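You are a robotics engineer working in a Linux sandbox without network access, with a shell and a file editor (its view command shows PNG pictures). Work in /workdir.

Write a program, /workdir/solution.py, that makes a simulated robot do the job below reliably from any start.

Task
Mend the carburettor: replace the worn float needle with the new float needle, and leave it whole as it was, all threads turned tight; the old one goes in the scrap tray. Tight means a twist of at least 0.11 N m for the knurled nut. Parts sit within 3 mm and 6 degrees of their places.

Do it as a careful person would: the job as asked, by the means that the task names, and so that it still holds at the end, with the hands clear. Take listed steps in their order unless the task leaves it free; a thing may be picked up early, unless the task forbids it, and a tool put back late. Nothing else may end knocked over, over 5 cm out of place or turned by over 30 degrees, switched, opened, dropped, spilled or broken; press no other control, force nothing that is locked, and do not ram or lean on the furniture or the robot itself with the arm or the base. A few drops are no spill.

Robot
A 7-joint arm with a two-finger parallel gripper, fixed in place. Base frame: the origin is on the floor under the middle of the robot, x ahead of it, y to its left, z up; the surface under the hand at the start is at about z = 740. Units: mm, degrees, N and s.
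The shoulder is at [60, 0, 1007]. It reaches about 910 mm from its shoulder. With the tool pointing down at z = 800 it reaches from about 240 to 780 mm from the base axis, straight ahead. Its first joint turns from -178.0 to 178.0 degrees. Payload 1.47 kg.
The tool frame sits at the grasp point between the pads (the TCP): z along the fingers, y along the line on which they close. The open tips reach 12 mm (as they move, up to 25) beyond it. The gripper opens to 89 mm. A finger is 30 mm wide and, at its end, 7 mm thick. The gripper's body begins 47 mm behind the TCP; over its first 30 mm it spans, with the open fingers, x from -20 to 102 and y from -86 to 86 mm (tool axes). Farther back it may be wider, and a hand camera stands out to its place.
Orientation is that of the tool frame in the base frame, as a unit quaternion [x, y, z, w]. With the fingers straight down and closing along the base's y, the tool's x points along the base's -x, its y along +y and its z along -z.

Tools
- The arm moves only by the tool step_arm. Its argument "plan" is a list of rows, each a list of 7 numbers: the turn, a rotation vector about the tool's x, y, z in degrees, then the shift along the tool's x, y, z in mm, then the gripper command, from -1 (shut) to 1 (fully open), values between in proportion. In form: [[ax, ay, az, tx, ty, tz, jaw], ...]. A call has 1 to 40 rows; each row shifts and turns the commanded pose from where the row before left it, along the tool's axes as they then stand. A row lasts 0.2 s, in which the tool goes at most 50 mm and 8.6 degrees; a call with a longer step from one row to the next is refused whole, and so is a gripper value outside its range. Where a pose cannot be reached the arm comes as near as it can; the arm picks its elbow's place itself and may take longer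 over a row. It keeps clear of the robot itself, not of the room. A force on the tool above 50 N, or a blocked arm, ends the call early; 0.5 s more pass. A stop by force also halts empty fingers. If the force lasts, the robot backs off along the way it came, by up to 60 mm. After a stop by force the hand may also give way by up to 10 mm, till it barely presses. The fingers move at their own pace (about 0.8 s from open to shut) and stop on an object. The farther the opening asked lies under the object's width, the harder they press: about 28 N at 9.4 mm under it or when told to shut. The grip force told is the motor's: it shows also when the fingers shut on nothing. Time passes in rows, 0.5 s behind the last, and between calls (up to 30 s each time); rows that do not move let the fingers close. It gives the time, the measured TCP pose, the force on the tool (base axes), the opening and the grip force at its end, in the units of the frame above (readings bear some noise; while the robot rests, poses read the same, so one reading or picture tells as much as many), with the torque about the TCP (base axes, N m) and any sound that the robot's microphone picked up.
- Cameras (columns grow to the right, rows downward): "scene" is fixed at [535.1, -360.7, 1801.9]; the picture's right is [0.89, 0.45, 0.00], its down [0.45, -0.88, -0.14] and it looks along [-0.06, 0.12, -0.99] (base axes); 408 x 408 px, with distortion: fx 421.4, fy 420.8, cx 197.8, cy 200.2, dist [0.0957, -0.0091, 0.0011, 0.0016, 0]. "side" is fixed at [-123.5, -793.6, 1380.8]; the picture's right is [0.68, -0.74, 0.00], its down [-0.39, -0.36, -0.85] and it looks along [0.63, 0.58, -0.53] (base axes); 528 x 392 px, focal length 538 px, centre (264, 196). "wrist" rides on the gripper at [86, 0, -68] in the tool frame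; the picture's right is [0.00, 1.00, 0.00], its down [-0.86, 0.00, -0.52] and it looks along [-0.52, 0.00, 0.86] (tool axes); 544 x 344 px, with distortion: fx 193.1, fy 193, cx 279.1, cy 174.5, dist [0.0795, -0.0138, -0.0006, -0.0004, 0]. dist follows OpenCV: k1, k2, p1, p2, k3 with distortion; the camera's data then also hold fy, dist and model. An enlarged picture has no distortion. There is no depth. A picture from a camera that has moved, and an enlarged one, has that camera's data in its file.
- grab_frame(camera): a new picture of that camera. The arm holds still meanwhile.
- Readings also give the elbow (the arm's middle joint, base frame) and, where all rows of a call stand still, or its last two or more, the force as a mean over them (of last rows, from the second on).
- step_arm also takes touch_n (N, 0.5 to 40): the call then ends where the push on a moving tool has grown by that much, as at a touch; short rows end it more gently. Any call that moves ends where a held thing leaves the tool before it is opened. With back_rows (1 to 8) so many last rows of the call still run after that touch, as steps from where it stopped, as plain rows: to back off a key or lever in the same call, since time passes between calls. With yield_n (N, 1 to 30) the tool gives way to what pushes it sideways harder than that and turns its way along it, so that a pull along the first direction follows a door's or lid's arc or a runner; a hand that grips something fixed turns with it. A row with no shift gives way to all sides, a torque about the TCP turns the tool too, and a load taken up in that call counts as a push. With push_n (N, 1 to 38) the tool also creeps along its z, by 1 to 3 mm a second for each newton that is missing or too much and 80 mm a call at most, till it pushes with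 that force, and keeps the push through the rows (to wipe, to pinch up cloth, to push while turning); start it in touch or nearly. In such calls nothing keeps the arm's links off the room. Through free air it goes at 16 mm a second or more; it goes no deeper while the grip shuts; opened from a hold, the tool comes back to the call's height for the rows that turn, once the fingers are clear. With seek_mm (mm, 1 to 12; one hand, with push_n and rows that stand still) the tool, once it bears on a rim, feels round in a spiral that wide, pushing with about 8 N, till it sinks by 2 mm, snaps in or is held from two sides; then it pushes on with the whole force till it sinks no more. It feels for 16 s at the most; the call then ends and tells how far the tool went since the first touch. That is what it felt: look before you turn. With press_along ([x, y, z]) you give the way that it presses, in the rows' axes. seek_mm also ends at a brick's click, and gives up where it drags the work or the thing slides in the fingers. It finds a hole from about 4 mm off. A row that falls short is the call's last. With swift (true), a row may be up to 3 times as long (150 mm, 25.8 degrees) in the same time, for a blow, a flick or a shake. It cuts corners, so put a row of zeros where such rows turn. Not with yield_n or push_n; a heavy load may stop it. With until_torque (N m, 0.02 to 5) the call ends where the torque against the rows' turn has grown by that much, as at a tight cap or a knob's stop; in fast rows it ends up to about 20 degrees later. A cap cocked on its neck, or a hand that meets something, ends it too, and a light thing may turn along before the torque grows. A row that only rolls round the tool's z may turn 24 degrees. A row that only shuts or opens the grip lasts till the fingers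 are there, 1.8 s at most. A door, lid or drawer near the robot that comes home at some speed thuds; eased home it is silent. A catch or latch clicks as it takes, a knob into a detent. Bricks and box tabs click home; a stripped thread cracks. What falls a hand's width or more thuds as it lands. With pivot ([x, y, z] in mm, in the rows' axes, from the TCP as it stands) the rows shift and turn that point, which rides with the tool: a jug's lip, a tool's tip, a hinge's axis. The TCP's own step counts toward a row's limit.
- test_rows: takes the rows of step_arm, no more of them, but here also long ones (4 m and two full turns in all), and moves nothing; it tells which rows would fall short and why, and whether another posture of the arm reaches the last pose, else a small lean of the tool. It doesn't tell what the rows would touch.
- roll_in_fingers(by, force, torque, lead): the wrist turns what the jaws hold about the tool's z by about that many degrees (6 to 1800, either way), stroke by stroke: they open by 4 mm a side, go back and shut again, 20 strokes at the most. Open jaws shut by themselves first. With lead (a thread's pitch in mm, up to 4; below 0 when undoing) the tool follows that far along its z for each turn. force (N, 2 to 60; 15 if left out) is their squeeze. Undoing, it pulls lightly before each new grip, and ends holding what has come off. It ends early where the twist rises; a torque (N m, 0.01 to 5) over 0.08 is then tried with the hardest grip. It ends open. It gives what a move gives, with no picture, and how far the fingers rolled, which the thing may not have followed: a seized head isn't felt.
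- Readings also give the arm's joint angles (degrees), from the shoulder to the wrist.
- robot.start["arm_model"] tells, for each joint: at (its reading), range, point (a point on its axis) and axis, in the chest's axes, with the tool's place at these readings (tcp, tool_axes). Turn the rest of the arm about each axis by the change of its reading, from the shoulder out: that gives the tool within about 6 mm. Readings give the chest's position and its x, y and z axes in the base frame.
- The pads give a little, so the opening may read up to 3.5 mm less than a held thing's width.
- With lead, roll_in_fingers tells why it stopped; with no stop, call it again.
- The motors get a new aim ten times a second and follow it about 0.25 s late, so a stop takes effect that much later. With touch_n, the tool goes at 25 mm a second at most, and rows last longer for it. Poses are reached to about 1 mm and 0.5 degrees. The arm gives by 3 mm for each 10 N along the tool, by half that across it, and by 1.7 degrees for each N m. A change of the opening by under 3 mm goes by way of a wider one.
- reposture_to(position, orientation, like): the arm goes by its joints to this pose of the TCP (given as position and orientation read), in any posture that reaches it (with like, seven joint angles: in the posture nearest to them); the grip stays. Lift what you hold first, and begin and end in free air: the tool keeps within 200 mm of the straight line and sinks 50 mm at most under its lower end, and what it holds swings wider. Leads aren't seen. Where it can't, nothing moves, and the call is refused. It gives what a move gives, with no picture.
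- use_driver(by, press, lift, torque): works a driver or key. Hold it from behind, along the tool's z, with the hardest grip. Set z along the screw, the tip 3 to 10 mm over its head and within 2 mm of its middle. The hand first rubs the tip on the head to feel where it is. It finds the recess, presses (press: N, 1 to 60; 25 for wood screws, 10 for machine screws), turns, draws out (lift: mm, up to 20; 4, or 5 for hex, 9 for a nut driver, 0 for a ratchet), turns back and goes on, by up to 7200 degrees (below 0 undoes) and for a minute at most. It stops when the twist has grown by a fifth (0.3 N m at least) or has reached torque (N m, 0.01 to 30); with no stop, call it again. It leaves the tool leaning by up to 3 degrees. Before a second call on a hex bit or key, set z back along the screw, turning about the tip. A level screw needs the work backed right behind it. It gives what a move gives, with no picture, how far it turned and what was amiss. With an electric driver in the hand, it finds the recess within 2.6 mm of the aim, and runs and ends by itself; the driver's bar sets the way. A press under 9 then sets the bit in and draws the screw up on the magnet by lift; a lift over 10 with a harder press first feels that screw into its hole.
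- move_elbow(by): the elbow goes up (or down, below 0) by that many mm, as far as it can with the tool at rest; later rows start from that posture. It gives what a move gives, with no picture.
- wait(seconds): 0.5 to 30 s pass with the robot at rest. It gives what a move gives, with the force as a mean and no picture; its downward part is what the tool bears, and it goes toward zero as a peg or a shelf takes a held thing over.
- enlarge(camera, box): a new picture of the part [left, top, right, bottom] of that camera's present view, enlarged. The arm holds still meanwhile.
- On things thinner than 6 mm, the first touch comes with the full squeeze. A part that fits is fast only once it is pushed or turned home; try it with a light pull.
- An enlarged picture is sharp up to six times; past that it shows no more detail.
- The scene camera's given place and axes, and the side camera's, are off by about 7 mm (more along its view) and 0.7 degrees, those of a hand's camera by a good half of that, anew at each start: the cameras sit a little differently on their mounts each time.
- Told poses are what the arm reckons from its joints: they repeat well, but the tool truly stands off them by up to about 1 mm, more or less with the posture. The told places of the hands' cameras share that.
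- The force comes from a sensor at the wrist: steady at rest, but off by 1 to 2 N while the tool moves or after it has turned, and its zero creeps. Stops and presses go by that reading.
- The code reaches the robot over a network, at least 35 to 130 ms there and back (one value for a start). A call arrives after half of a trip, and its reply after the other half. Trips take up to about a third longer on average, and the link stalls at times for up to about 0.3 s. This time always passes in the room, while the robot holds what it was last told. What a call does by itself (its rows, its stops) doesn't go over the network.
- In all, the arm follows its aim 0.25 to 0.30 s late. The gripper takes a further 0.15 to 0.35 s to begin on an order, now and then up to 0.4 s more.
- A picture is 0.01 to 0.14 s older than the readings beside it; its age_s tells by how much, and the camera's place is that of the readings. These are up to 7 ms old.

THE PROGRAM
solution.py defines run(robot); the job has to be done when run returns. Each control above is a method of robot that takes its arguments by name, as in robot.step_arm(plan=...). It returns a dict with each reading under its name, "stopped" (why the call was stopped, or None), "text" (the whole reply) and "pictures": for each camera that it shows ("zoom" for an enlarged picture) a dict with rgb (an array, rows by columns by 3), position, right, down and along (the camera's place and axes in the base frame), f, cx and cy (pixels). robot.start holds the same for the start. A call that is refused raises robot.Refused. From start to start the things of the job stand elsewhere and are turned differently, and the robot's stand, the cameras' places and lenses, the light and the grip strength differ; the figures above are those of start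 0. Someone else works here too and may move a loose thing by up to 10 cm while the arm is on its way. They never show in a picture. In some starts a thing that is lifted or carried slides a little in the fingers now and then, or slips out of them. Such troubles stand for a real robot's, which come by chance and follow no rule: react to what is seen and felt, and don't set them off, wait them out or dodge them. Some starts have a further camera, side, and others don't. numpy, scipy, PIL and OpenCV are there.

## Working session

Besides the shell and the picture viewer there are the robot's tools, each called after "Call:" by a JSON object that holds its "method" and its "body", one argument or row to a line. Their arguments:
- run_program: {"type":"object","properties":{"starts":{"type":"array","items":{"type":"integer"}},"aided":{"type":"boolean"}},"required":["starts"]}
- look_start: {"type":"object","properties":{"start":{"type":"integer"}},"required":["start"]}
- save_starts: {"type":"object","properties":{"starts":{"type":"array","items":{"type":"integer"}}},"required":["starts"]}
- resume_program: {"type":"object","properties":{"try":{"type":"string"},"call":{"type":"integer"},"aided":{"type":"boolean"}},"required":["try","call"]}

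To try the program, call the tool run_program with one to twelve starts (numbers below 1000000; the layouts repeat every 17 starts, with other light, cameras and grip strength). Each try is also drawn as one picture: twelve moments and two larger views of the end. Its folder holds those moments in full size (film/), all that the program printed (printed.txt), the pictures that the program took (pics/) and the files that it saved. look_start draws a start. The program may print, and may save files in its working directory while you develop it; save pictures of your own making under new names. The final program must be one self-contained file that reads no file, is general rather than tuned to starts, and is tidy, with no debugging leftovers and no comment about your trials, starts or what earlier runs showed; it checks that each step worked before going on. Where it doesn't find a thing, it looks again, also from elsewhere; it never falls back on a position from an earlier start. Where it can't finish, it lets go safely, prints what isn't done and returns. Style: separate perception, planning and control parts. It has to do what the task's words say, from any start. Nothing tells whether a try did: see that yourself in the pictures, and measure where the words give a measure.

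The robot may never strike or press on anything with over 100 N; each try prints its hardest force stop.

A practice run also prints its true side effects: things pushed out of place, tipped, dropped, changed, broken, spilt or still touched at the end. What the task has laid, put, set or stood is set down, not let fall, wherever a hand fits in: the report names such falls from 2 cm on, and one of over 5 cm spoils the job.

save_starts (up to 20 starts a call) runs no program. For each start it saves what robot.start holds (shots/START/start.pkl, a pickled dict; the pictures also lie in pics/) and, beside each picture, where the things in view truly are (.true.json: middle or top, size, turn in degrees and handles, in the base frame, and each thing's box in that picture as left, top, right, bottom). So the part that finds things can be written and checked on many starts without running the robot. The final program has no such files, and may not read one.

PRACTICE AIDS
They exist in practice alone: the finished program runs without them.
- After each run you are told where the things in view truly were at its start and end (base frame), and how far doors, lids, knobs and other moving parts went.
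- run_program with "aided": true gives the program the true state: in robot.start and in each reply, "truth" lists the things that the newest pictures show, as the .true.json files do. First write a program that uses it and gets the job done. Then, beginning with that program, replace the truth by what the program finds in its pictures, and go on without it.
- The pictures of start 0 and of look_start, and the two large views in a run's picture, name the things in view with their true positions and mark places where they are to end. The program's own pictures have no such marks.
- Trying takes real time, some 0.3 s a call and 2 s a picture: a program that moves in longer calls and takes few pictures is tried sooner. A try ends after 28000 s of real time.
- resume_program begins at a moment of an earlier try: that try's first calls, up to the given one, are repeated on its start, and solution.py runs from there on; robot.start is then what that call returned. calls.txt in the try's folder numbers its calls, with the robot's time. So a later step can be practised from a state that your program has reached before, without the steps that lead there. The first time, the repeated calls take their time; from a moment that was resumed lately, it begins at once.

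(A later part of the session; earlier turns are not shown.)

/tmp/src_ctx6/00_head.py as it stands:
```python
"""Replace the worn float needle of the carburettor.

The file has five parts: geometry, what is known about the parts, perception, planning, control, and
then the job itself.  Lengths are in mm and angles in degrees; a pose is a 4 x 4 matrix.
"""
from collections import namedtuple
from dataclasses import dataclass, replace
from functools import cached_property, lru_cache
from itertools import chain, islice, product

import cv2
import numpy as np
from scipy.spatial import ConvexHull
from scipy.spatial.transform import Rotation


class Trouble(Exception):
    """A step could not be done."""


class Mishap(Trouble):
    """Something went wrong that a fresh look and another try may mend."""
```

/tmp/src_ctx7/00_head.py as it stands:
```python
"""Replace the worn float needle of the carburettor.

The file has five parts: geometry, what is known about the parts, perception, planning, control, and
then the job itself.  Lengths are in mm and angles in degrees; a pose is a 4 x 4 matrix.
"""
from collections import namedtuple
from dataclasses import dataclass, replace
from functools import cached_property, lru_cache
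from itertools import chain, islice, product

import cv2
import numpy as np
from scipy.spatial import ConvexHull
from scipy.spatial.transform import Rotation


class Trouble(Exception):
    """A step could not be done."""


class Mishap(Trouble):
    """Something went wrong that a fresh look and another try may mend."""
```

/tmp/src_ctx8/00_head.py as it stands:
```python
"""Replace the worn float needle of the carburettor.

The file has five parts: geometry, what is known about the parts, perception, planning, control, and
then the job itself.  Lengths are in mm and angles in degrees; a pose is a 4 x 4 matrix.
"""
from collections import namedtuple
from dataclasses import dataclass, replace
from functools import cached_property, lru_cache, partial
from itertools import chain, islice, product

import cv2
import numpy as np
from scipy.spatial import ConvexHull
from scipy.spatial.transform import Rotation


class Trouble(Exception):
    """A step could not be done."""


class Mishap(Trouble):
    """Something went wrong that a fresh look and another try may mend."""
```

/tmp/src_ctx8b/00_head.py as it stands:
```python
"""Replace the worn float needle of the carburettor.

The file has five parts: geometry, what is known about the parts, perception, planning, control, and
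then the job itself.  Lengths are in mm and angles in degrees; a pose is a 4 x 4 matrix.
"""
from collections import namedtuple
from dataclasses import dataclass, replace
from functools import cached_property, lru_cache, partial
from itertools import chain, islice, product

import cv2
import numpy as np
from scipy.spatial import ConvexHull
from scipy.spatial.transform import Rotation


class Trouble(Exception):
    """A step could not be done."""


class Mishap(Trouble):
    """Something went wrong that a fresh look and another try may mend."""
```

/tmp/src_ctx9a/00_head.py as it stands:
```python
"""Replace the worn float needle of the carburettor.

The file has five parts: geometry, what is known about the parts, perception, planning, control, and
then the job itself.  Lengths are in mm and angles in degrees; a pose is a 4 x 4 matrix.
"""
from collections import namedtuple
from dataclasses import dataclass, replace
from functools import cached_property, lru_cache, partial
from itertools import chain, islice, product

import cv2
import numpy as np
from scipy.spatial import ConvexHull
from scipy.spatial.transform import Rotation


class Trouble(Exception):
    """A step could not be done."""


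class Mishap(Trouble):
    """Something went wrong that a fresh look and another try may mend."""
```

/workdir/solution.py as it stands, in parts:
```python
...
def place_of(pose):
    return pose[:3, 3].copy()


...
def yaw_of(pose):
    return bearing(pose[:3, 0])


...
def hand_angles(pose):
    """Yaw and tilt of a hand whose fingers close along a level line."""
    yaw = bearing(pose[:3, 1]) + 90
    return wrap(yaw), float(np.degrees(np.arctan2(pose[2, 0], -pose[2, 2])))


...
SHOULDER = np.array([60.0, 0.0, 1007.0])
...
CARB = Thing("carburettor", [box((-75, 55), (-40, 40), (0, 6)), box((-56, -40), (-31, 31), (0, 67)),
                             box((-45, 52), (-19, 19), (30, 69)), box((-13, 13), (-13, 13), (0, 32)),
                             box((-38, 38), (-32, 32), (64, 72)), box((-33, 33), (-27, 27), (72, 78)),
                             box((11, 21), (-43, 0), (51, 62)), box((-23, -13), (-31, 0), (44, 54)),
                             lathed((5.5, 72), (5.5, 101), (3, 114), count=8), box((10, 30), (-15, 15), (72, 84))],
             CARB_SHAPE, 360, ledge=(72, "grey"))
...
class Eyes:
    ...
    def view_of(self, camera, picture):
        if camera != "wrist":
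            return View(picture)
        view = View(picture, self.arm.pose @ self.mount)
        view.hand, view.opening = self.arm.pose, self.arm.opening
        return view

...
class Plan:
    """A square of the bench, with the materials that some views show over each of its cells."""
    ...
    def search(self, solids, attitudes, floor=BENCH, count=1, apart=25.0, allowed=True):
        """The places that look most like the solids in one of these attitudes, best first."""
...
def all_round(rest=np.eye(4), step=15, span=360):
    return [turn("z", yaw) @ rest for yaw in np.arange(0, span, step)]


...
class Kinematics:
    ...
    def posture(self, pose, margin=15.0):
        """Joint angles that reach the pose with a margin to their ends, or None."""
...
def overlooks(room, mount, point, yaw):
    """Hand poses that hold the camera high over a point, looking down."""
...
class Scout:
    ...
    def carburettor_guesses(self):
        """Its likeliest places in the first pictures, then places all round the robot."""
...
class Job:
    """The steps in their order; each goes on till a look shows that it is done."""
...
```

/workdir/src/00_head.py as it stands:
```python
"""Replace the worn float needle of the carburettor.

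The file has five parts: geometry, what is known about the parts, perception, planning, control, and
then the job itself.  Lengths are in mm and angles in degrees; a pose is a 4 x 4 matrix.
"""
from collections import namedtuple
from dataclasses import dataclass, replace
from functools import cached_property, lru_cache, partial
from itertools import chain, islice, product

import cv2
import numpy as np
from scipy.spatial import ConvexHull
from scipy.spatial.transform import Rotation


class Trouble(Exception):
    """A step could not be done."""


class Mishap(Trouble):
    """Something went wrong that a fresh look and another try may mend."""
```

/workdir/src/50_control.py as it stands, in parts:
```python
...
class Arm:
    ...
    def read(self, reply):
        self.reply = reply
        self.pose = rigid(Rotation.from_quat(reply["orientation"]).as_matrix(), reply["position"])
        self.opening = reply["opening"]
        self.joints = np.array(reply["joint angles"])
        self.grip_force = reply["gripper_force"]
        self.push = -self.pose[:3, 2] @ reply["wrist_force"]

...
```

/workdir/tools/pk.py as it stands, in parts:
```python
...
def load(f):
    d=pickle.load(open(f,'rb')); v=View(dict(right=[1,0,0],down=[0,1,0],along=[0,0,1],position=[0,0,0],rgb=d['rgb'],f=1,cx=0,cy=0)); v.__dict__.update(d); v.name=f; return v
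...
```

```bash
cd /workdir && for s in 229 231 233; do echo "== $s"; cat runs/043_start$s/said.txt | head -40; grep -n -i "trying\|!" runs/043_start$s/log.txt | head; done; ls runs/043_start233 | head -20
```

```text
== 229
[11 t18] calibrate 0.74 [ 83.1  -1.4 -65.2]
[16 t18] note_loose_furniture scrap tray [-13.2 103.2   0. ] y77 needle block [-170.3   50.2    0. ] y-180
[26 t25] spot new needle 0.73 [-66.4 -52.    0. ] y45 up1.00
[30 t39] feel_floor 740.11
[36 t52] measure_carburettor 0.62  z740.1
[40 t62] recognise new needle 0.56 [-67.5 -52.7  -0.1] y44 up1.00  true tilt None next 0.25/1 d021
[44 t69] confirm nut 0.64 [ -0.1   0.4 107. ] y0 up1.00  d023
[116 t210] undo done range 160
[119 t214] slide_in_hand nut 0.75 shift [0.  0.  0.2]  d025
[121 t218] lower nut [-150.  -30.   -0.] y-165 up1.00 yaw -165 tilt 0 short 0.3
[127 t227] recognise nut 0.70 [-148.3  -29.7    0.2] y47 up1.00  true tilt None next 0.53/-1 d026
[131 t235] confirm chamber 0.59 [ 0.1  0.  71.6] y-0 up1.00  d028
[136 t246] take chamber yaw -0 tilt 0 op 58.0
[138 t250] slide_in_hand chamber 0.46 shift [-0.8  0.   0.9]  d030
[140 t255] lower chamber [-240.  -60.   -0.] y45 up1.00 yaw 45 tilt 0 short 0.3
[146 t263] recognise chamber 0.63 [-240.3  -60.6   -0.3] y45 up1.00  true tilt None next 0.49/-1 d031
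[150 t272] confirm float 0.49 [ 0.2 -0.3 70.9] y1 up1.00  d033
[155 t285] take float yaw -0 tilt 0 op 45.2
[157 t289] slide_in_hand float 0.64 shift [-0.6 -0.   1.3]  d035
[159 t293] lower float [-345. -105.   -0.] y45 up1.00 yaw 45 tilt 0 short 0.4
[165 t302] recognise float 0.63 [-345.  -105.9   -0.1] y45 up1.00  true tilt None next 0.43/-1 d036
[169 t311] note_loose_furniture scrap tray [-12.3 104.5  -0. ] y76 needle block [-169.7   51.5   -0. ] y180
[173 t322] confirm worn needle 0.82 [16.   0.2 72.1] y0 up1.00  d041
[179 t334] take worn needle yaw -0 tilt 0 op 7.2
[183 t348] lower worn needle [-12.3 104.5   4. ] y76 up1.00 yaw 76 tilt 0 short 0.7
[189 t355] note_loose_furniture scrap tray [-12.7 104.3  -0. ] y76 needle block [-170.2   51.3   -0. ] y180
[193 t368] recognise worn needle 0.63 [-11.7 103.4   3.9] y47 up1.00  true tilt None next 0.35/0 d046
[197 t377] recognise new needle 0.59 [-67.2 -52.4  -0. ] y43 up1.00  true tilt None next 0.18/0 d048
[202 t391] take new needle yaw -122 tilt 0 op 7.2
[203 t396] step_arm STOPPED: stopped in row 23: the held thing left the tool; the commanded pose is now the measured one
[203 t396] RAISE in try_travel Mishap('the arm stopped: stopped in row 23: the held thing left the tool; the commanded pose is now the measured one')
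[205 t398] recover done
[209 t405] recognise new needle 0.63 [  -0.5 -124.7    3.5] y171 up0.00  true tilt None next 0.31/0 d050
[215 t416] recognise chamber 0.63 [-240.6  -60.6   -0.4] y45 up1.00  true tilt None next 0.50/-1 d052
[222 t430] take chamber yaw -135 tilt 0 op 58.0
[224 t434] slide_in_hand chamber 0.52 shift [-0.8 -0.   0.9]  d054
[227 t441] lower chamber [ 0.  0. 72.] y0 up1.00 yaw 180 tilt 0 short 0.2
[233 t450] confirm chamber 0.59 [ 0.3 -0.4 71.8] y0 up1.00  d055
[237 t457] recognise new needle 0.66 [  -0.4 -124.6    3.4] y171 up0.00  true tilt None next 0.46/0 d057
[243 t474] take new needle yaw 171 tilt 0 op 6.7
== 231
[11 t17] calibrate 0.73 [ 91.   -1.8 -76.2]
[16 t17] note_loose_furniture scrap tray [198.3 -29.2   0. ] y-0 needle block [-170.1   50.1    0. ] y-180
[26 t24] spot new needle 0.61 [-76.5  53.5   3.5] y150 up0.00
[30 t37] feel_floor 740.61
[36 t50] measure_carburettor 0.60  z740.5
[40 t60] recognise new needle 0.64 [-75.8  54.8   3.5] y165 up0.00  true tilt None next 0.53/0 d021
[44 t67] confirm nut 0.67 [  0.3   0.3 107.9] y0 up1.00  d023
[106 t188] undo done range 180
[108 t191] slide_in_hand nut 0.76 shift [0.6 0.  0.4]  d025
[110 t196] lower nut [-30.  105.    0.1] y150 up1.00 yaw 150 tilt 0 short 0.4
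[116 t204] recognise nut 0.69 [-31.5 105.3   0.4] y-6 up1.00  true tilt None next 0.53/-1 d026
[120 t212] confirm chamber 0.58 [ 0.2 -0.3 72.3] y-0 up1.00  d028
[125 t224] take chamber yaw -180 tilt 0 op 58.0
[127 t227] slide_in_hand chamber 0.50 shift [0.1 0.  0.4]  d030
[129 t232] lower chamber [-165.   -75.     0.1] y0 up1.00 yaw -180 tilt 0 short -0.1
[135 t240] recognise chamber 0.62 [-164.7  -75.7    0.1] y0 up1.00  true tilt None next 0.51/-1 d031
[139 t249] confirm float 0.51 [ 0.2 -0.5 71.6] y1 up1.00  d033
[144 t261] take float yaw 0 tilt 0 op 45.2
[146 t264] step_arm STOPPED: stopped in row 1: the held thing left the tool; the commanded pose is now the measured one
[147 t266] recover done
[151 t273] recognise float 0.58 [   4.8 -120.4    0. ] y-5 up1.00  true tilt None next 0.40/-1 d035
[155 t282] note_loose_furniture scrap tray [199.2 -30.    0.1] y-0 needle block [-170.    49.2    0.1] y-180
[159 t291] confirm worn needle 0.81 [16.1  0.1 72.7] y0 up1.00  d040
[165 t302] take worn needle yaw 0 tilt 0 op 6.8
[168 t310] lower worn needle [199.2 -30.    4.1] y-0 up1.00 yaw -0 tilt 0 short 0.6
[174 t318] note_loose_furniture scrap tray [199.7 -30.2   0.1] y-0 needle block [-169.7   49.3    0.1] y-180
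[179 t329] recognise worn needle 0.66 [199.1 -29.8   3.9] y2 up1.00  true tilt None next 0.34/0 d045
[183 t341] recognise new needle 0.66 [-75.9  55.    3.6] y165 up0.00  true tilt None next 0.43/0 d047
[190 t356] take new needle yaw 165 tilt 0 op 6.8
[193 t364] lower new needle [-246.3  -35.     3.6] y150 up0.00 yaw 150 tilt 0 short 0.3
[199 t373] recognise new needle 0.60 [-246.2  -35.4    3.5] y151 up0.00  true tilt None next 0.32/0 d049
[203 t381] recognise chamber 0.63 [-164.7  -75.5   -0. ] y0 up1.00  true tilt None next 0.51/-1 d051
[208 t393] take chamber yaw -180 tilt 0 op 58.0
[210 t396] slide_in_hand chamber 0.47 shift [0.3 0.  0.5]  d053
[213 t404] lower chamber [ 0.  0. 72.] y0 up1.00 yaw -180 tilt 0 short 0.8
[219 t413] confirm chamber 0.55 [-0.1  0.4 71.6] y0 up1.00  d054
[223 t421] recognise new needle 0.62 [-246.1  -35.2    3.6] y151 up0.00  true tilt None next 0.42/0 d056
[229 t434] take new needle yaw 151 tilt 0 op 6.8
[233 t449] lower new needle [-24.   -0.  105.1] y0 up1.00 yaw 0 tilt 90 short -0.8
[239 t460] confirm new needle 0.48 [-22.7   1.  105.8] y0 up1.00  d058
== 233
[11 t18] calibrate 0.70 [ 83.8  -1.6 -65.8]
[16 t18] note_loose_furniture scrap tray [197.8 -29.3   0. ] y179 needle block [-170.    49.9    0. ] y-180
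[26 t26] spot new needle 0.58 [-72.4 -43.6   0. ] y135 up1.00
[30 t40] feel_floor 740.61
[36 t52] measure_carburettor 0.58  z740.5
[40 t62] recognise new needle 0.50 [-73.1 -43.9   0.1] y137 up1.00  true tilt None next 0.27/1 d021
[44 t70] confirm nut 0.67 [ -0.1   0.  106.7] y0 up1.00  d023
[111 t200] undo done range 180
[113 t203] slide_in_hand nut 0.72 shift [ 0.2 -0.   0.5]  d025
[115 t208] lower nut [-30.  105.    0.2] y135 up1.00 yaw 135 tilt 0 short 0.4
[121 t217] recognise nut 0.67 [-29.4 105.9   0.2] y135 up1.00  true tilt None next 0.53/-1 d026
[125 t224] confirm chamber 0.55 [ 0.8  1.1 72.4] y0 up1.00  d028
[130 t237] take chamber yaw -180 tilt 0 op 57.9
[132 t240] slide_in_hand chamber 0.49 shift [0.2 0.  0.6]  d030
[134 t245] lower chamber [-165.   -75.     0.2] y-45 up1.00 yaw 135 tilt 0 short -0.0
[140 t253] recognise chamber 0.60 [-165.2  -73.5   -0.1] y135 up1.00  true tilt None next 0.49/-1 d031
[144 t262] confirm float 0.47 [ 0.2 -0.6 71.6] y2 up1.00  d033
[149 t275] take float yaw -180 tilt 0 op 44.7
[151 t279] slide_in_hand float 0.58 shift [-0.6  0.   1.2]  d035
[153 t283] lower float [-285.   -45.     0.2] y-45 up1.00 yaw 135 tilt 0 short 0.2
[159 t292] recognise float 0.57 [-285.2  -43.     0.2] y-45 up1.00  true tilt None next 0.38/-1 d036
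[165 t304] note_loose_furniture scrap tray [200.6 -29.3   0.2] y180 needle block [-169.1   49.6    0.2] y-180
[173 t317] confirm worn needle 0.79 [15.9 -0.3 71.6] y0 up1.00  d041
[181 t331] take worn needle yaw 0 tilt 0 op 7.2
[185 t340] lower worn needle [200.6 -29.3   4.2] y-30 up1.00 yaw -30 tilt 0 short 0.3
[191 t350] note_loose_furniture scrap tray [200.3 -29.6   0.2] y180 needle block [-169.5   49.4    0.2] y-180
[195 t359] recognise worn needle 0.66 [201.  -29.1   4.1] y136 up1.00  true tilt None next 0.39/0 d046
[199 t368] recognise new needle 0.49 [-73.  -44.    0.1] y136 up1.00  true tilt None next 0.23/0 d048
[204 t381] take new needle yaw -149 tilt 0 op 6.9
[207 t393] tip_astray 0.71  d050
[210 t398] lower new needle [16.1  0.  72. ] y0 up1.00 yaw 0 tilt 0 short 0.7
[217 t408] confirm new needle 0.66 [15.9 -0.5 72.1] y0 up1.00  d051
[221 t416] recognise float 0.57 [-285.3  -43.2    0.1] y-45 up1.00  true tilt None next 0.36/-1 d053
[226 t430] take float yaw -45 tilt 0 op 44.7
[228 t434] slide_in_hand float 0.57 shift [0.  0.  0.5]  d055
[231 t442] lower float [ 0.  0. 72.] y0 up1.00 yaw 0 tilt 0 short -0.2
[237 t450] confirm float 0.50 [-0.8 -0.8 71.7] y1 up1.00  d056
[241 t458] recognise chamber 0.61 [-165.2  -73.6   -0.1] y135 up1.00  true tilt None next 0.49/-1 d058
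[246 t469] take chamber yaw 135 tilt 0 op 57.9
[248 t473] slide_in_hand chamber 0.49 shift [-0.2 -0.   1.3]  d060
calls.txt
d000_note_furniture.pkl
d001_sharpen_carburettor.pkl
d002_calibrate.pkl
d003_calibrate.pkl
d004_calibrate.pkl
d005_note_furniture.pkl
d006_sharpen_carburettor.pkl
d007_note_loose_furniture.pkl
d008_sharpen_scraptray.pkl
d009_sharpen_needleblock.pkl
d010_spot_newneedle.pkl
d011_spot_newneedle.pkl
d012_spot_newneedle.pkl
d013_spot_newneedle.pkl
d014_spot_newneedle.pkl
d015_spot_newneedle.pkl
d016_spot_newneedle.pkl
d017_spot_newneedle.pkl
d018_measure_carburettor.pkl
```

```bash
cd /workdir && cat src/*.py > /tmp/final.py && python3 -m pyflakes /tmp/final.py 2>&1 | head; awk 'length>120' /tmp/final.py | wc -l; grep -n -i "open(\|pickle\|truth\|start [0-9]\|trial\|debug\|run 0" /tmp/final.py; python3 - <<'E'
import ast,re,collections
s=open('/tmp/final.py').read()
t=ast.parse(s)
names=[]
for n in ast.walk(t):
    if isinstance(n,(ast.FunctionDef,ast.ClassDef)): names.append(n.name)
    if isinstance(n,ast.Assign):
        for x in n.targets:
            for y in ast.walk(x):
                if isinstance(y,ast.Name): names.append(y.id)
                if isinstance(y,ast.Attribute): names.append(y.attr)
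    if isinstance(n,(ast.Import,ast.ImportFrom)):
        names+= [a.asname or a.name for a in n.names]
for n in sorted(set(names)):
    if len(re.findall(r'\b'+re.escape(n)+r'\b',s))<2: print('unused',n)
E
```

```text
python3.13: No module named pyflakes
0
unused run
```

```bash
cd /workdir && sed -n '40,80p' runs/043_start233/said.txt; echo; sed -n '40,80p' runs/043_start231/said.txt; cat tools/dev.sh; ls tools
```

```text
[248 t473] slide_in_hand chamber 0.49 shift [-0.2 -0.   1.3]  d060
[251 t480] lower chamber [ 0.  0. 72.] y0 up1.00 yaw -180 tilt 0 short 0.5
[257 t489] confirm chamber 0.53 [ 0.  -0.3 71.7] y0 up1.00  d061
[261 t496] recognise nut 0.67 [-29.4 106.    0.2] y134 up1.00  true tilt None next 0.53/-1 d063
[265 t508] RAISE in take Mishap('the fingers have not closed on the nut')
[267 t510] recover done
[271 t517] recognise nut 0.00   true tilt None next - d065
[275 t522] note_loose_furniture scrap tray [197.5 -26.6   0.2] y180 needle block [-169.6   50.9    0.2] y-180
[285 t527] spot nut 0.70 [-81.5  74.7  14.2] y-45 up-1.00 | 0.16 [132.7  -6.2  11.2] y15 up0.00 | 0.12 [195.7 -46.9  11.2] y105 up0.00
[289 t541] recognise nut 0.66 [-81.5  73.8   0.4] y135 up1.00  true tilt None next 0.52/-1 d078
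[294 t556] take nut yaw 165 tilt 0 op 21.9
[296 t559] slide_in_hand nut 0.70 shift [ 0.  -0.   1.2]  d080
[299 t563] lower nut [  0.   0. 113.] y146 up1.00 yaw 146 tilt 0 short 1.2
[301 t568] start_thread done range 180
[355 t681] do_up done range 180
[359 t687] confirm nut 0.65 [ -0.3   0.3 107.5] y0 up1.00  d081
[360 t688] END cpu 44 j3max 42 j7max 152

[239 t460] confirm new needle 0.48 [-22.7   1.  105.8] y0 up1.00  d058
[244 t471] take new needle yaw 90 tilt 0 op 6.8
[247 t478] lower new needle [-150.   -30.     0.1] y60 up1.00 yaw 60 tilt 0 short 1.0
[253 t487] recognise new needle 0.59 [-150.4  -30.2    0.2] y-1 up1.00  true tilt None next 0.18/0 d060
[257 t496] confirm chamber 0.60 [-0.2  1.  72.5] y-0 up1.00  d062
[262 t509] take chamber yaw 0 tilt 0 op 58.0
[264 t513] slide_in_hand chamber 0.47 shift [-0.9  0.   1.3]  d064
[266 t517] lower chamber [-240.   -75.     0.1] y0 up1.00 yaw 0 tilt 0 short 0.7
[272 t526] recognise chamber 0.62 [-239.5  -75.1   -0. ] y-0 up1.00  true tilt None next 0.50/-1 d065
[276 t534] recognise new needle 0.57 [-150.1  -30.4    0. ] y-1 up1.00  true tilt None next 0.17/0 d067
[281 t549] take new needle yaw 14 tilt 0 op 7.2
[283 t556] tip_astray 0.00  d069
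[286 t561] lower new needle [16.1  0.  72. ] y0 up1.00 yaw 0 tilt 0 short 0.6
[293 t570] confirm new needle 0.68 [15.7 -0.2 72.2] y0 up1.00  d070
[297 t578] recognise float 0.57 [   4.9 -120.4    0.1] y-5 up1.00  true tilt None next 0.39/-1 d072
[301 t590] RAISE in take Mishap('the fingers have not closed on the float')
[303 t592] recover done
[307 t598] recognise float 0.19 [ 47.  -83.9  24.7] y-168 up0.00  true tilt None next 0.19/0 d074
[311 t605] note_loose_furniture scrap tray [196.8 -31.5   0.1] y0 needle block [-170.6   49.7    0.1] y180
[321 t609] spot float 0.62 [ 77.2 -83.8   0.1] y0 up1.00 | 0.35 [-56.3 100.6  22.6] y30 up0.00 | 0.26 [155.5 -92.7  26.6] y90 up0.00
[325 t620] recognise float 0.57 [ 76.6 -84.5   0.1] y-5 up1.00  true tilt None next 0.38/-1 d087
[332 t635] take float yaw -5 tilt 0 op 45.2
[334 t638] slide_in_hand float 0.55 shift [ 0.1 -0.   6.9]  d089
[338 t646] lower float [ 0.  0. 72.] y0 up1.00 yaw 0 tilt 0 short 0.5
[344 t654] confirm float 0.52 [ 0.4 -0.3 72.1] y1 up1.00  d090
[348 t663] recognise chamber 0.62 [-239.7  -74.9    0. ] y-0 up1.00  true tilt None next 0.50/-1 d092
[353 t674] take chamber yaw 180 tilt 0 op 58.0
[355 t678] slide_in_hand chamber 0.49 shift [ 0.3 -0.   0.6]  d094
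[358 t685] lower chamber [ 0.  0. 72.] y0 up1.00 yaw -180 tilt 0 short 0.2
[364 t694] confirm chamber 0.56 [ 0.6  0.4 72.1] y0 up1.00  d095
[369 t703] recognise nut 0.69 [-31.8 105.2   0.4] y-1 up1.00  true tilt None next 0.52/-1 d097
[374 t717] take nut yaw 149 tilt 0 op 21.6
[376 t720] slide_in_hand nut 0.64 shift [ 0.6  0.  -0.8]  d099
[379 t724] lower nut [  0.   0. 113.] y166 up1.00 yaw 166 tilt 0 short 0.2
[381 t729] start_thread done range 180
[439 t843] do_up done range 180
[443 t849] confirm nut 0.66 [ -0.    0.2 107.8] y0 up1.00  d100
[444 t850] END cpu 59 j3max 34 j7max 147
#!/bin/bash
# solution.py = src + hooks (+ optional extra file)
cd /workdir; cat src/*.py tools/hook.py tools/hook2.py $1 > solution.py; python3 -m py_compile solution.py
ba.py
berths.py
carries.py
dev.sh
devlib.py
drop.py
drops.py
ed.py
exp.sh
hook.py
hook2.py
lst.py
mc.py
mc2.py
mk.sh
mont.py
orth.py
perch.py
pk.py
plane.py
plate.py
rep.py
rooms.py
slips.py
t1.py
t10.py
t11.py
t12.py
t13.py
t14.py
t15.py
t16.py
t17.py
t18.py
t19.py
t2.py
t20.py
t21.py
t22.py
t23.py
t24.py
t25.py
t26.py
t27.py
t28.py
t29.py
t3.py
t30.py
t31.py
t32.py
t33.py
t4.py
t5.py
t6.py
t7.py
t8.py
t9.py
t_kin.py
tumble.py
```

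```bash
cd /workdir && cp -r src /tmp/src_ctx10a && python3 - <<'E'
p='src/00_head.py'
s=open(p).read()
old=s[:s.index('from collections')]
new='''"""Replace the worn float needle of the carburettor.

In order: geometry, what is known about the parts, perception, planning, control, and the job itself.
Lengths are in mm and angles in degrees; a pose is a 4 x 4 matrix.
"""
'''
open(p,'w').write(s.replace(old,new))
E
cat src/*.py > solution.py && python3 -m py_compile solution.py && head -8 solution.py && wc solution.py
```

```text
"""Replace the worn float needle of the carburettor.

In order: geometry, what is known about the parts, perception, planning, control, and the job itself.
Lengths are in mm and angles in degrees; a pose is a 4 x 4 matrix.
"""
from collections import namedtuple
from dataclasses import dataclass, replace
from functools import cached_property, lru_cache, partial
 1957 11402 98810 solution.py
```

Call:
{"method": "run_program", "body": {
  "starts": [234,235,236,237,238,239,240,241,242,243,244,245]
}}

```text
start 234: the program ran to its end; ended at 808 s after 419 calls; force stops 0; side effects: none; picture: runs/044_start234/film.png
truly, at the start (base frame, mm): new float needle middle [487.0, 275.0, 743.0], turned 146.0 degrees; float chamber middle [453.0, 332.0, 829.0], turned -45.0 degrees; knurled nut middle [453.0, 332.0, 854.0], turned -45.0 degrees; carb scrap top [573.0, 170.0, 744.0], turned -45.0 degrees
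truly, at the end (base frame, mm): float chamber middle [453.0, 333.0, 829.0], turned -45.0 degrees; knurled nut middle [453.0, 332.0, 854.0], turned -108.0 degrees; worn float needle middle [573.0, 172.0, 754.0], turned -100.0 degrees; carb scrap top [573.0, 170.0, 744.0], turned -45.0 degrees; needle block middle [368.0, 488.0, 750.0], turned -45.0 degrees; scrap tray middle [573.0, 170.0, 752.0], turned -45.0 degrees; carburettor leaflet middle [803.0, 185.0, 873.0], turned -46.0 degrees
Trying again: the arm stopped: stopped in row 13: the held thing left the tool; the commanded pose is now the measured one.

start 235: the program ran to its end; ended at 708 s after 375 calls; force stops 0; side effects: none; picture: runs/044_start235/film.png
truly, at the start (base frame, mm): new float needle middle [348.0, 369.0, 743.0], turned -141.0 degrees; float chamber middle [417.0, 297.0, 829.0], turned -45.0 degrees; knurled nut middle [417.0, 297.0, 854.0], turned -45.0 degrees; carb scrap top [537.0, 134.0, 744.0], turned -45.0 degrees
truly, at the end (base frame, mm): new float needle middle [429.0, 286.0, 822.0], turned 30.0 degrees; float chamber middle [417.0, 297.0, 829.0], turned -45.0 degrees; knurled nut middle [417.0, 297.0, 854.0], turned -85.0 degrees; worn float needle middle [536.0, 135.0, 754.0], turned -75.0 degrees; carb scrap top [537.0, 134.0, 744.0], turned -45.0 degrees; needle block middle [332.0, 453.0, 750.0], turned -45.0 degrees; scrap tray middle [537.0, 134.0, 752.0], turned -45.0 degrees; carburettor leaflet middle [753.0, 152.0, 873.0], turned -46.0 degrees
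Trying again: the fingers met something on their way to the chamber.

start 236: the program ran to its end; ended at 670 s after 353 calls; force stops 0; side effects: none; picture: runs/044_start236/film.png
truly, at the start (base frame, mm): new float needle middle [334.0, -54.0, 750.0], turned -119.0 degrees; float chamber middle [405.0, -185.0, 829.0], turned -90.0 degrees; knurled nut middle [405.0, -185.0, 854.0], turned -90.0 degrees; carb scrap top [375.0, -385.0, 744.0], turned -90.0 degrees; scrap tray middle [375.0, -385.0, 752.0], turned -90.0 degrees; carburettor leaflet middle [543.0, -500.0, 873.0], turned -92.0 degrees; needle block middle [455.0, -15.0, 750.0], turned -90.0 degrees
truly, at the end (base frame, mm): float chamber middle [405.0, -185.0, 829.0], turned -90.0 degrees; knurled nut middle [405.0, -185.0, 854.0], turned -150.0 degrees; worn float needle middle [375.0, -382.0, 754.0], turned -120.0 degrees; carb scrap top [375.0, -385.0, 744.0], turned -90.0 degrees; needle block middle [455.0, -15.0, 750.0], turned -90.0 degrees; scrap tray middle [375.0, -385.0, 752.0], turned -90.0 degrees; carburettor leaflet middle [543.0, -500.0, 873.0], turned -92.0 degrees

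start 237: the program ran to its end; ended at 622 s after 326 calls; force stops 0; side effects: none; picture: runs/044_start237/film.png
truly, at the start (base frame, mm): new float needle middle [415.0, 378.0, 750.0], turned -26.0 degrees; float chamber middle [559.0, 297.0, 829.0], turned -45.0 degrees; knurled nut middle [559.0, 297.0, 854.0], turned -45.0 degrees; carb scrap top [642.0, 371.0, 744.0], turned 53.0 degrees
truly, at the end (base frame, mm): float chamber middle [559.0, 297.0, 829.0], turned -45.0 degrees; knurled nut middle [559.0, 297.0, 854.0], turned 64.0 degrees; worn float needle middle [643.0, 369.0, 754.0], turned -6.0 degrees; carb scrap top [642.0, 371.0, 744.0], turned 53.0 degrees; scrap tray middle [642.0, 371.0, 752.0], turned 53.0 degrees; needle block middle [474.0, 453.0, 750.0], turned -45.0 degrees; carburettor leaflet middle [877.0, 142.0, 873.0], turned -50.0 degrees

start 238: the program ran to its end; ended at 700 s after 359 calls; force stops 0; side effects: none; picture: runs/044_start238/film.png
truly, at the start (base frame, mm): float chamber middle [455.0, -135.0, 829.0], turned -90.0 degrees; knurled nut middle [455.0, -135.0, 854.0], turned -90.0 degrees; carb scrap top [550.0, -158.0, 744.0], turned -91.0 degrees; scrap tray middle [550.0, -158.0, 752.0], turned -91.0 degrees; needle block middle [505.0, 35.0, 750.0], turned -90.0 degrees
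truly, at the end (base frame, mm): float chamber middle [455.0, -135.0, 829.0], turned -90.0 degrees; knurled nut middle [455.0, -135.0, 854.0], turned -6.0 degrees; worn float needle middle [550.0, -158.0, 754.0], turned -120.0 degrees; carb scrap top [550.0, -158.0, 744.0], turned -91.0 degrees; scrap tray middle [550.0, -158.0, 752.0], turned -91.0 degrees; needle block middle [505.0, 35.0, 750.0], turned -90.0 degrees; carburettor leaflet middle [585.0, -465.0, 873.0], turned -93.0 degrees
Trying again: the fingers have not closed on the float.

start 239: the program ran to its end; ended at 748 s after 379 calls; force stops 0; side effects: none; picture: runs/044_start239/film.png
truly, at the start (base frame, mm): new float needle middle [412.0, 259.0, 743.0], turned -162.0 degrees; float chamber middle [453.0, 332.0, 829.0], turned -45.0 degrees; knurled nut middle [453.0, 332.0, 854.0], turned -45.0 degrees; carb scrap top [573.0, 170.0, 744.0], turned -45.0 degrees; scrap tray middle [573.0, 170.0, 752.0], turned -45.0 degrees
truly, at the end (base frame, mm): float chamber middle [453.0, 332.0, 829.0], turned -45.0 degrees; knurled nut middle [453.0, 332.0, 854.0], turned -82.0 degrees; worn float needle middle [572.0, 169.0, 754.0], turned -75.0 degrees; carb scrap top [573.0, 170.0, 744.0], turned -45.0 degrees; needle block middle [368.0, 488.0, 750.0], turned -45.0 degrees; scrap tray middle [573.0, 170.0, 752.0], turned -45.0 degrees; carburettor leaflet middle [794.0, 172.0, 873.0], turned -45.0 degrees

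start 240: the program ran to its end; ended at 817 s after 404 calls; force stops 0; side effects: none; picture: runs/044_start240/film.png
truly, at the start (base frame, mm): new float needle middle [459.0, 144.0, 743.0], turned 106.0 degrees; float chamber middle [455.0, -85.0, 829.0], turned -90.0 degrees; knurled nut middle [455.0, -85.0, 854.0], turned -90.0 degrees; carb scrap top [425.0, -285.0, 744.0], turned -90.0 degrees; needle block middle [505.0, 85.0, 750.0], turned -90.0 degrees
truly, at the end (base frame, mm): new float needle middle [455.0, -101.0, 822.0], turned 135.0 degrees; float chamber middle [455.0, -85.0, 829.0], turned -90.0 degrees; knurled nut middle [455.0, -85.0, 854.0], turned -79.0 degrees; worn float needle middle [425.0, -285.0, 754.0], turned -120.0 degrees; carb scrap top [425.0, -285.0, 744.0], turned -90.0 degrees; needle block middle [505.0, 85.0, 750.0], turned -90.0 degrees; scrap tray middle [425.0, -285.0, 752.0], turned -90.0 degrees; carburettor leaflet middle [597.0, -386.0, 873.0], turned -91.0 degrees
Trying again: the fingers have not closed on the new needle.
Trying again: the arm stopped: stopped in row 8: the held thing left the tool; the commanded pose is now the measured one.

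start 241: the program ran to its end; ended at 648 s after 324 calls; force stops 0; side effects: none; picture: runs/044_start241/film.png
truly, at the start (base frame, mm): float chamber middle [523.0, 191.0, 829.0], turned -45.0 degrees; knurled nut middle [523.0, 191.0, 854.0], turned -45.0 degrees; carb scrap top [578.0, 289.0, 744.0], turned 62.0 degrees; needle block middle [438.0, 346.0, 750.0], turned -45.0 degrees; scrap tray middle [578.0, 289.0, 752.0], turned 62.0 degrees
truly, at the end (base frame, mm): float chamber middle [523.0, 191.0, 829.0], turned -45.0 degrees; knurled nut middle [523.0, 191.0, 854.0], turned -59.0 degrees; worn float needle middle [578.0, 290.0, 754.0], turned -87.0 degrees; carb scrap top [578.0, 289.0, 744.0], turned 62.0 degrees; scrap tray middle [578.0, 289.0, 752.0], turned 62.0 degrees; needle block middle [438.0, 346.0, 750.0], turned -45.0 degrees; carburettor leaflet middle [804.0, -32.0, 873.0], turned -62.0 degrees

start 242: the program ran to its end; ended at 689 s after 357 calls; force stops 0; side effects: none; picture: runs/044_start242/film.png
truly, at the start (base frame, mm): new float needle middle [414.0, -184.0, 743.0], turned -89.0 degrees; float chamber middle [455.0, -85.0, 829.0], turned -90.0 degrees; knurled nut middle [455.0, -85.0, 854.0], turned -90.0 degrees; carb scrap top [425.0, -285.0, 744.0], turned -90.0 degrees; scrap tray middle [425.0, -285.0, 752.0], turned -90.0 degrees
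truly, at the end (base frame, mm): float chamber middle [455.0, -85.0, 829.0], turned -90.0 degrees; knurled nut middle [455.0, -85.0, 854.0], turned -116.0 degrees; worn float needle middle [426.0, -286.0, 754.0], turned -120.0 degrees; carb scrap top [425.0, -285.0, 744.0], turned -90.0 degrees; needle block middle [505.0, 85.0, 750.0], turned -90.0 degrees; scrap tray middle [425.0, -285.0, 752.0], turned -90.0 degrees; carburettor leaflet middle [591.0, -413.0, 873.0], turned -89.0 degrees

start 243: the program ran to its end; ended at 5 s after 3 calls; force stops 0; side effects: none; picture: runs/044_start243/film.png
truly, at the start (base frame, mm): new float needle middle [540.0, -18.0, 750.0], turned -8.0 degrees; float chamber middle [405.0, -185.0, 829.0], turned -90.0 degrees; knurled nut middle [405.0, -185.0, 854.0], turned -90.0 degrees; carb scrap top [375.0, -385.0, 744.0], turned -90.0 degrees; needle block middle [455.0, -15.0, 750.0], turned -90.0 degrees; scrap tray middle [375.0, -385.0, 752.0], turned -90.0 degrees
truly, at the end (base frame, mm): new float needle middle [540.0, -18.0, 750.0], turned -8.0 degrees; float chamber middle [405.0, -185.0, 829.0], turned -90.0 degrees; knurled nut middle [405.0, -185.0, 854.0], turned -90.0 degrees; carb scrap top [375.0, -385.0, 744.0], turned -90.0 degrees; needle block middle [455.0, -15.0, 750.0], turned -90.0 degrees; scrap tray middle [375.0, -385.0, 752.0], turned -90.0 degrees
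Stopped: it found no way there; nothing moved. Not done: find the work; stand the new needle ready; undo the nut; lift the chamber off; take the float out; put the worn needle in the scrap tray; put the new needle in; put the float back; put the chamber back; screw the nut tight.

start 244: the program ran to its end; ended at 643 s after 340 calls; force stops 0; side effects: none; picture: runs/044_start244/film.png
truly, at the start (base frame, mm): float chamber middle [488.0, 297.0, 829.0], turned -45.0 degrees; knurled nut middle [488.0, 297.0, 854.0], turned -45.0 degrees; carb scrap top [608.0, 134.0, 744.0], turned -45.0 degrees; scrap tray middle [608.0, 134.0, 752.0], turned -45.0 degrees
truly, at the end (base frame, mm): float chamber middle [488.0, 297.0, 829.0], turned -45.0 degrees; knurled nut middle [488.0, 297.0, 854.0], turned -92.0 degrees; worn float needle middle [608.0, 134.0, 754.0], turned -75.0 degrees; carb scrap top [608.0, 134.0, 744.0], turned -45.0 degrees; needle block middle [403.0, 453.0, 750.0], turned -45.0 degrees; scrap tray middle [608.0, 134.0, 752.0], turned -45.0 degrees; carburettor leaflet middle [822.0, 152.0, 873.0], turned -45.0 degrees

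start 245: the program ran to its end; ended at 680 s after 358 calls; force stops 0; side effects: none; picture: runs/044_start245/film.png
truly, at the start (base frame, mm): new float needle middle [499.0, 173.0, 750.0], turned -126.0 degrees; float chamber middle [453.0, 262.0, 829.0], turned -45.0 degrees; knurled nut middle [453.0, 262.0, 854.0], turned -45.0 degrees; carb scrap top [516.0, 362.0, 744.0], turned -138.0 degrees; needle block middle [368.0, 417.0, 750.0], turned -45.0 degrees
truly, at the end (base frame, mm): new float needle middle [464.0, 250.0, 822.0], turned -115.0 degrees; float chamber middle [453.0, 262.0, 829.0], turned -45.0 degrees; knurled nut middle [453.0, 262.0, 854.0], turned -33.0 degrees; worn float needle middle [518.0, 363.0, 754.0], turned 11.0 degrees; carb scrap top [516.0, 362.0, 744.0], turned -138.0 degrees; scrap tray middle [516.0, 362.0, 752.0], turned -138.0 degrees; needle block middle [368.0, 417.0, 750.0], turned -45.0 degrees; carburettor leaflet middle [729.0, 145.0, 873.0], turned -46.0 degrees
Trying again: the fingers have not closed on the float.
```

```bash
cd /workdir; cat runs/044_start243/calls.txt | cut -c1-600; ls runs/044_start243 runs/044_start243/pics
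```

```text
1 4.5 s step_arm
2 5.4 s step_arm
runs/044_start243:
calls.txt
film
film.png
pics
printed.txt
solution.py

runs/044_start243/pics:
000_scene.json
000_scene.png
000_side.json
000_side.png
000_wrist.json
000_wrist.png
```

View /workdir/runs/044_start243/film.png

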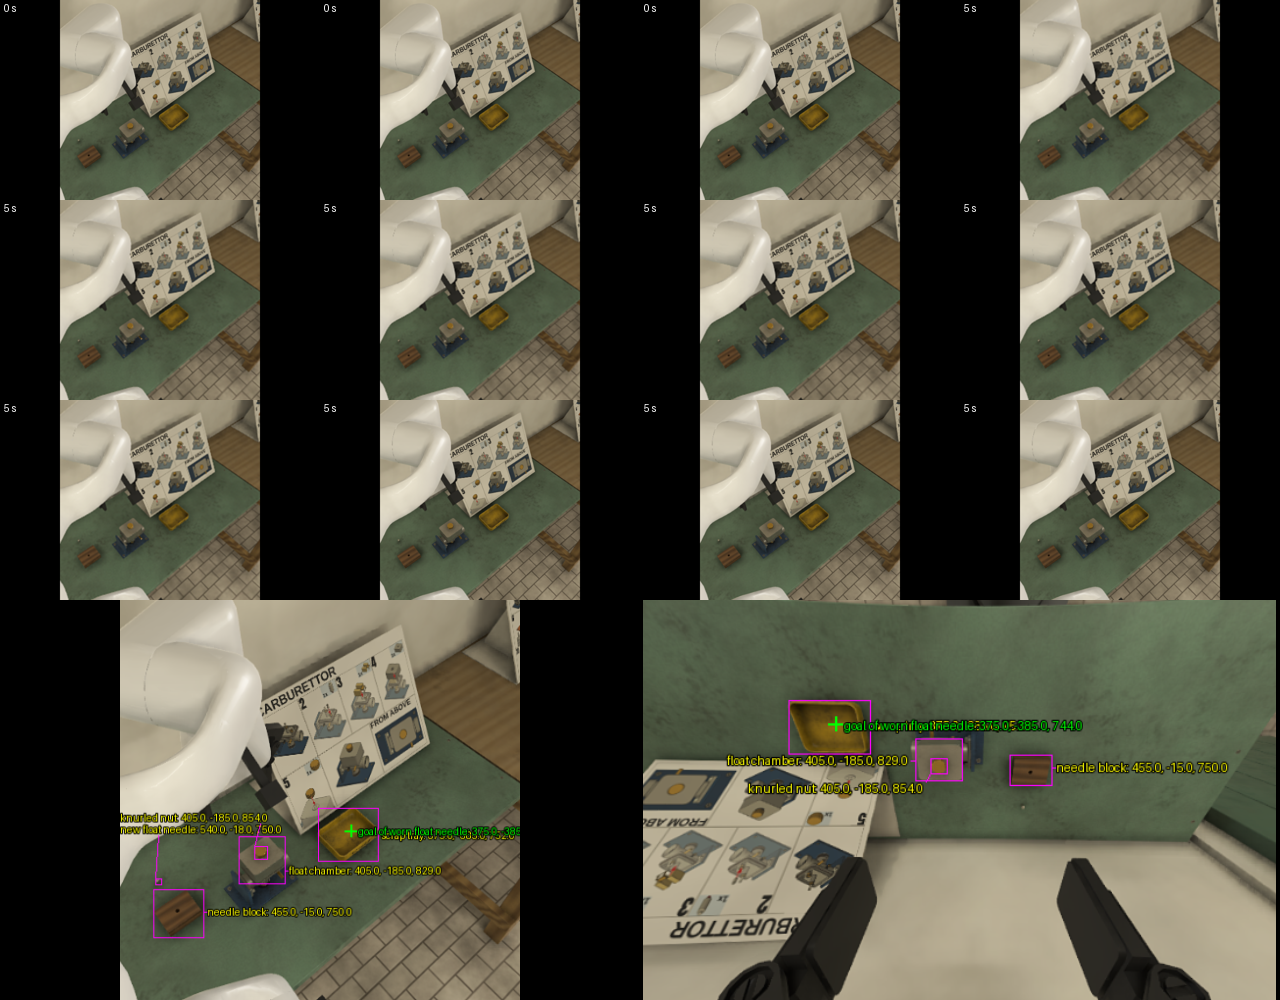

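Call:
{"method": "save_starts", "body": {
  "starts": [243]
}}

```text
shots/243: start.pkl, pics/000_scene.true.json, pics/000_wrist.true.json, pics/000_side.true.json
```

```bash
cd /workdir && cat > /tmp/t243.py <<'E'
import pickle,sys,types,numpy as np
sys.path.insert(0,'/workdir')
exec(open('/workdir/solution.py').read())
np.set_printoptions(precision=1,suppress=True)
for s in sys.argv[1:]:
    st=pickle.load(open(f'shots/{s}/start.pkl','rb'))
    robot=types.SimpleNamespace(start=st)
    job=Job(robot)
    print(s,'start',st['position'],st['joint angles'])
    for camera, picture in job.eyes.first.items():
        plan = Plan([job.eyes.view_of(camera, picture)], SHOULDER, 750, 5)
        for m in plan.search(CARB.shape, all_round()): print(camera,round(m.score,2),place_of(m.pose),yaw_of(m.pose))
    g=next(job.scout.carburettor_guesses())
    for hand in overlooks(job.room, job.eyes.mount, place_of(g), yaw_of(g) + 90):
        print(place_of(hand),hand_angles(hand),job.room.kinematics.posture(hand))
E
python3 /tmp/t243.py 243; ls shots
```

```text
243 start [364.3, -139.6, 1096.7] [-95.2, -46.9, 43.8, 119.4, 30.6, 97.1, 122.2]
scene 0.42 [ 395. -170.  740.] -90.00000000000001
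wrist 0.43 [ 410. -185.  740.] -90.00000000000001
side 0.4 [ 395. -195.  740.] -90.00000000000001
[ 370.6 -184.1 1067.3] (0.0, 31.0) [-41.2 -43.    0.  146.2  24.4  55.  -51.4]
[ 333.4 -184.1 1063.3] (0.0, 38.0) [-50.7 -52.7   0.  153.7  34.2  57.8 -63.8]
[ 421.7 -184.1 1076.7] (0.0, 19.999999999999996) [-32.3 -28.    0.  131.1  12.1  60.3 -36.7]
[ 409.1 -224.4 1067.3] (90.0, 31.0) [ -45.8    4.3    0.    96.6   21.5  101.6 -135.6]
[ 409.1 -261.6 1063.3] (90.0, 38.0) [ -50.9   14.4    0.    85.8   24.3  109.3 -138.9]
[ 409.1 -173.3 1076.7] (90.0, 19.999999999999996) [ -36.6   -8.4    0.   107.9   16.    92.6 -127.5]
[ 410.9 -145.6 1067.3] (-90.0, 31.0) [ -4.8 -24.8   0.  129.7 -32.1  74.7  93.8]
[ 410.9 -108.4 1063.3] (-90.0, 38.0) [  5.7 -24.1   0.  131.  -38.4  80.1 105.1]
[ 410.9 -196.7 1076.7] (-90.0, 19.999999999999996) [-19.  -21.4   0.  123.6 -19.9  72.1  76.2]
[ 449.4 -185.9 1067.3] (-180.0, 31.0) [-19.2  16.6   0.   79.2 -10.7 113.4 159.1]
[ 486.6 -185.9 1063.3] (-180.0, 38.0) [-16.9  33.    0.   57.1 -12.8 126.  159. ]
[ 398.3 -185.9 1076.7] (-180.0, 19.999999999999996) [-23.5  -2.5   0.  100.3  -8.  100.6 156.4]
0
1
10
11
12
13
14
15
16
2
243
3
4
5
6
7
8
9
```

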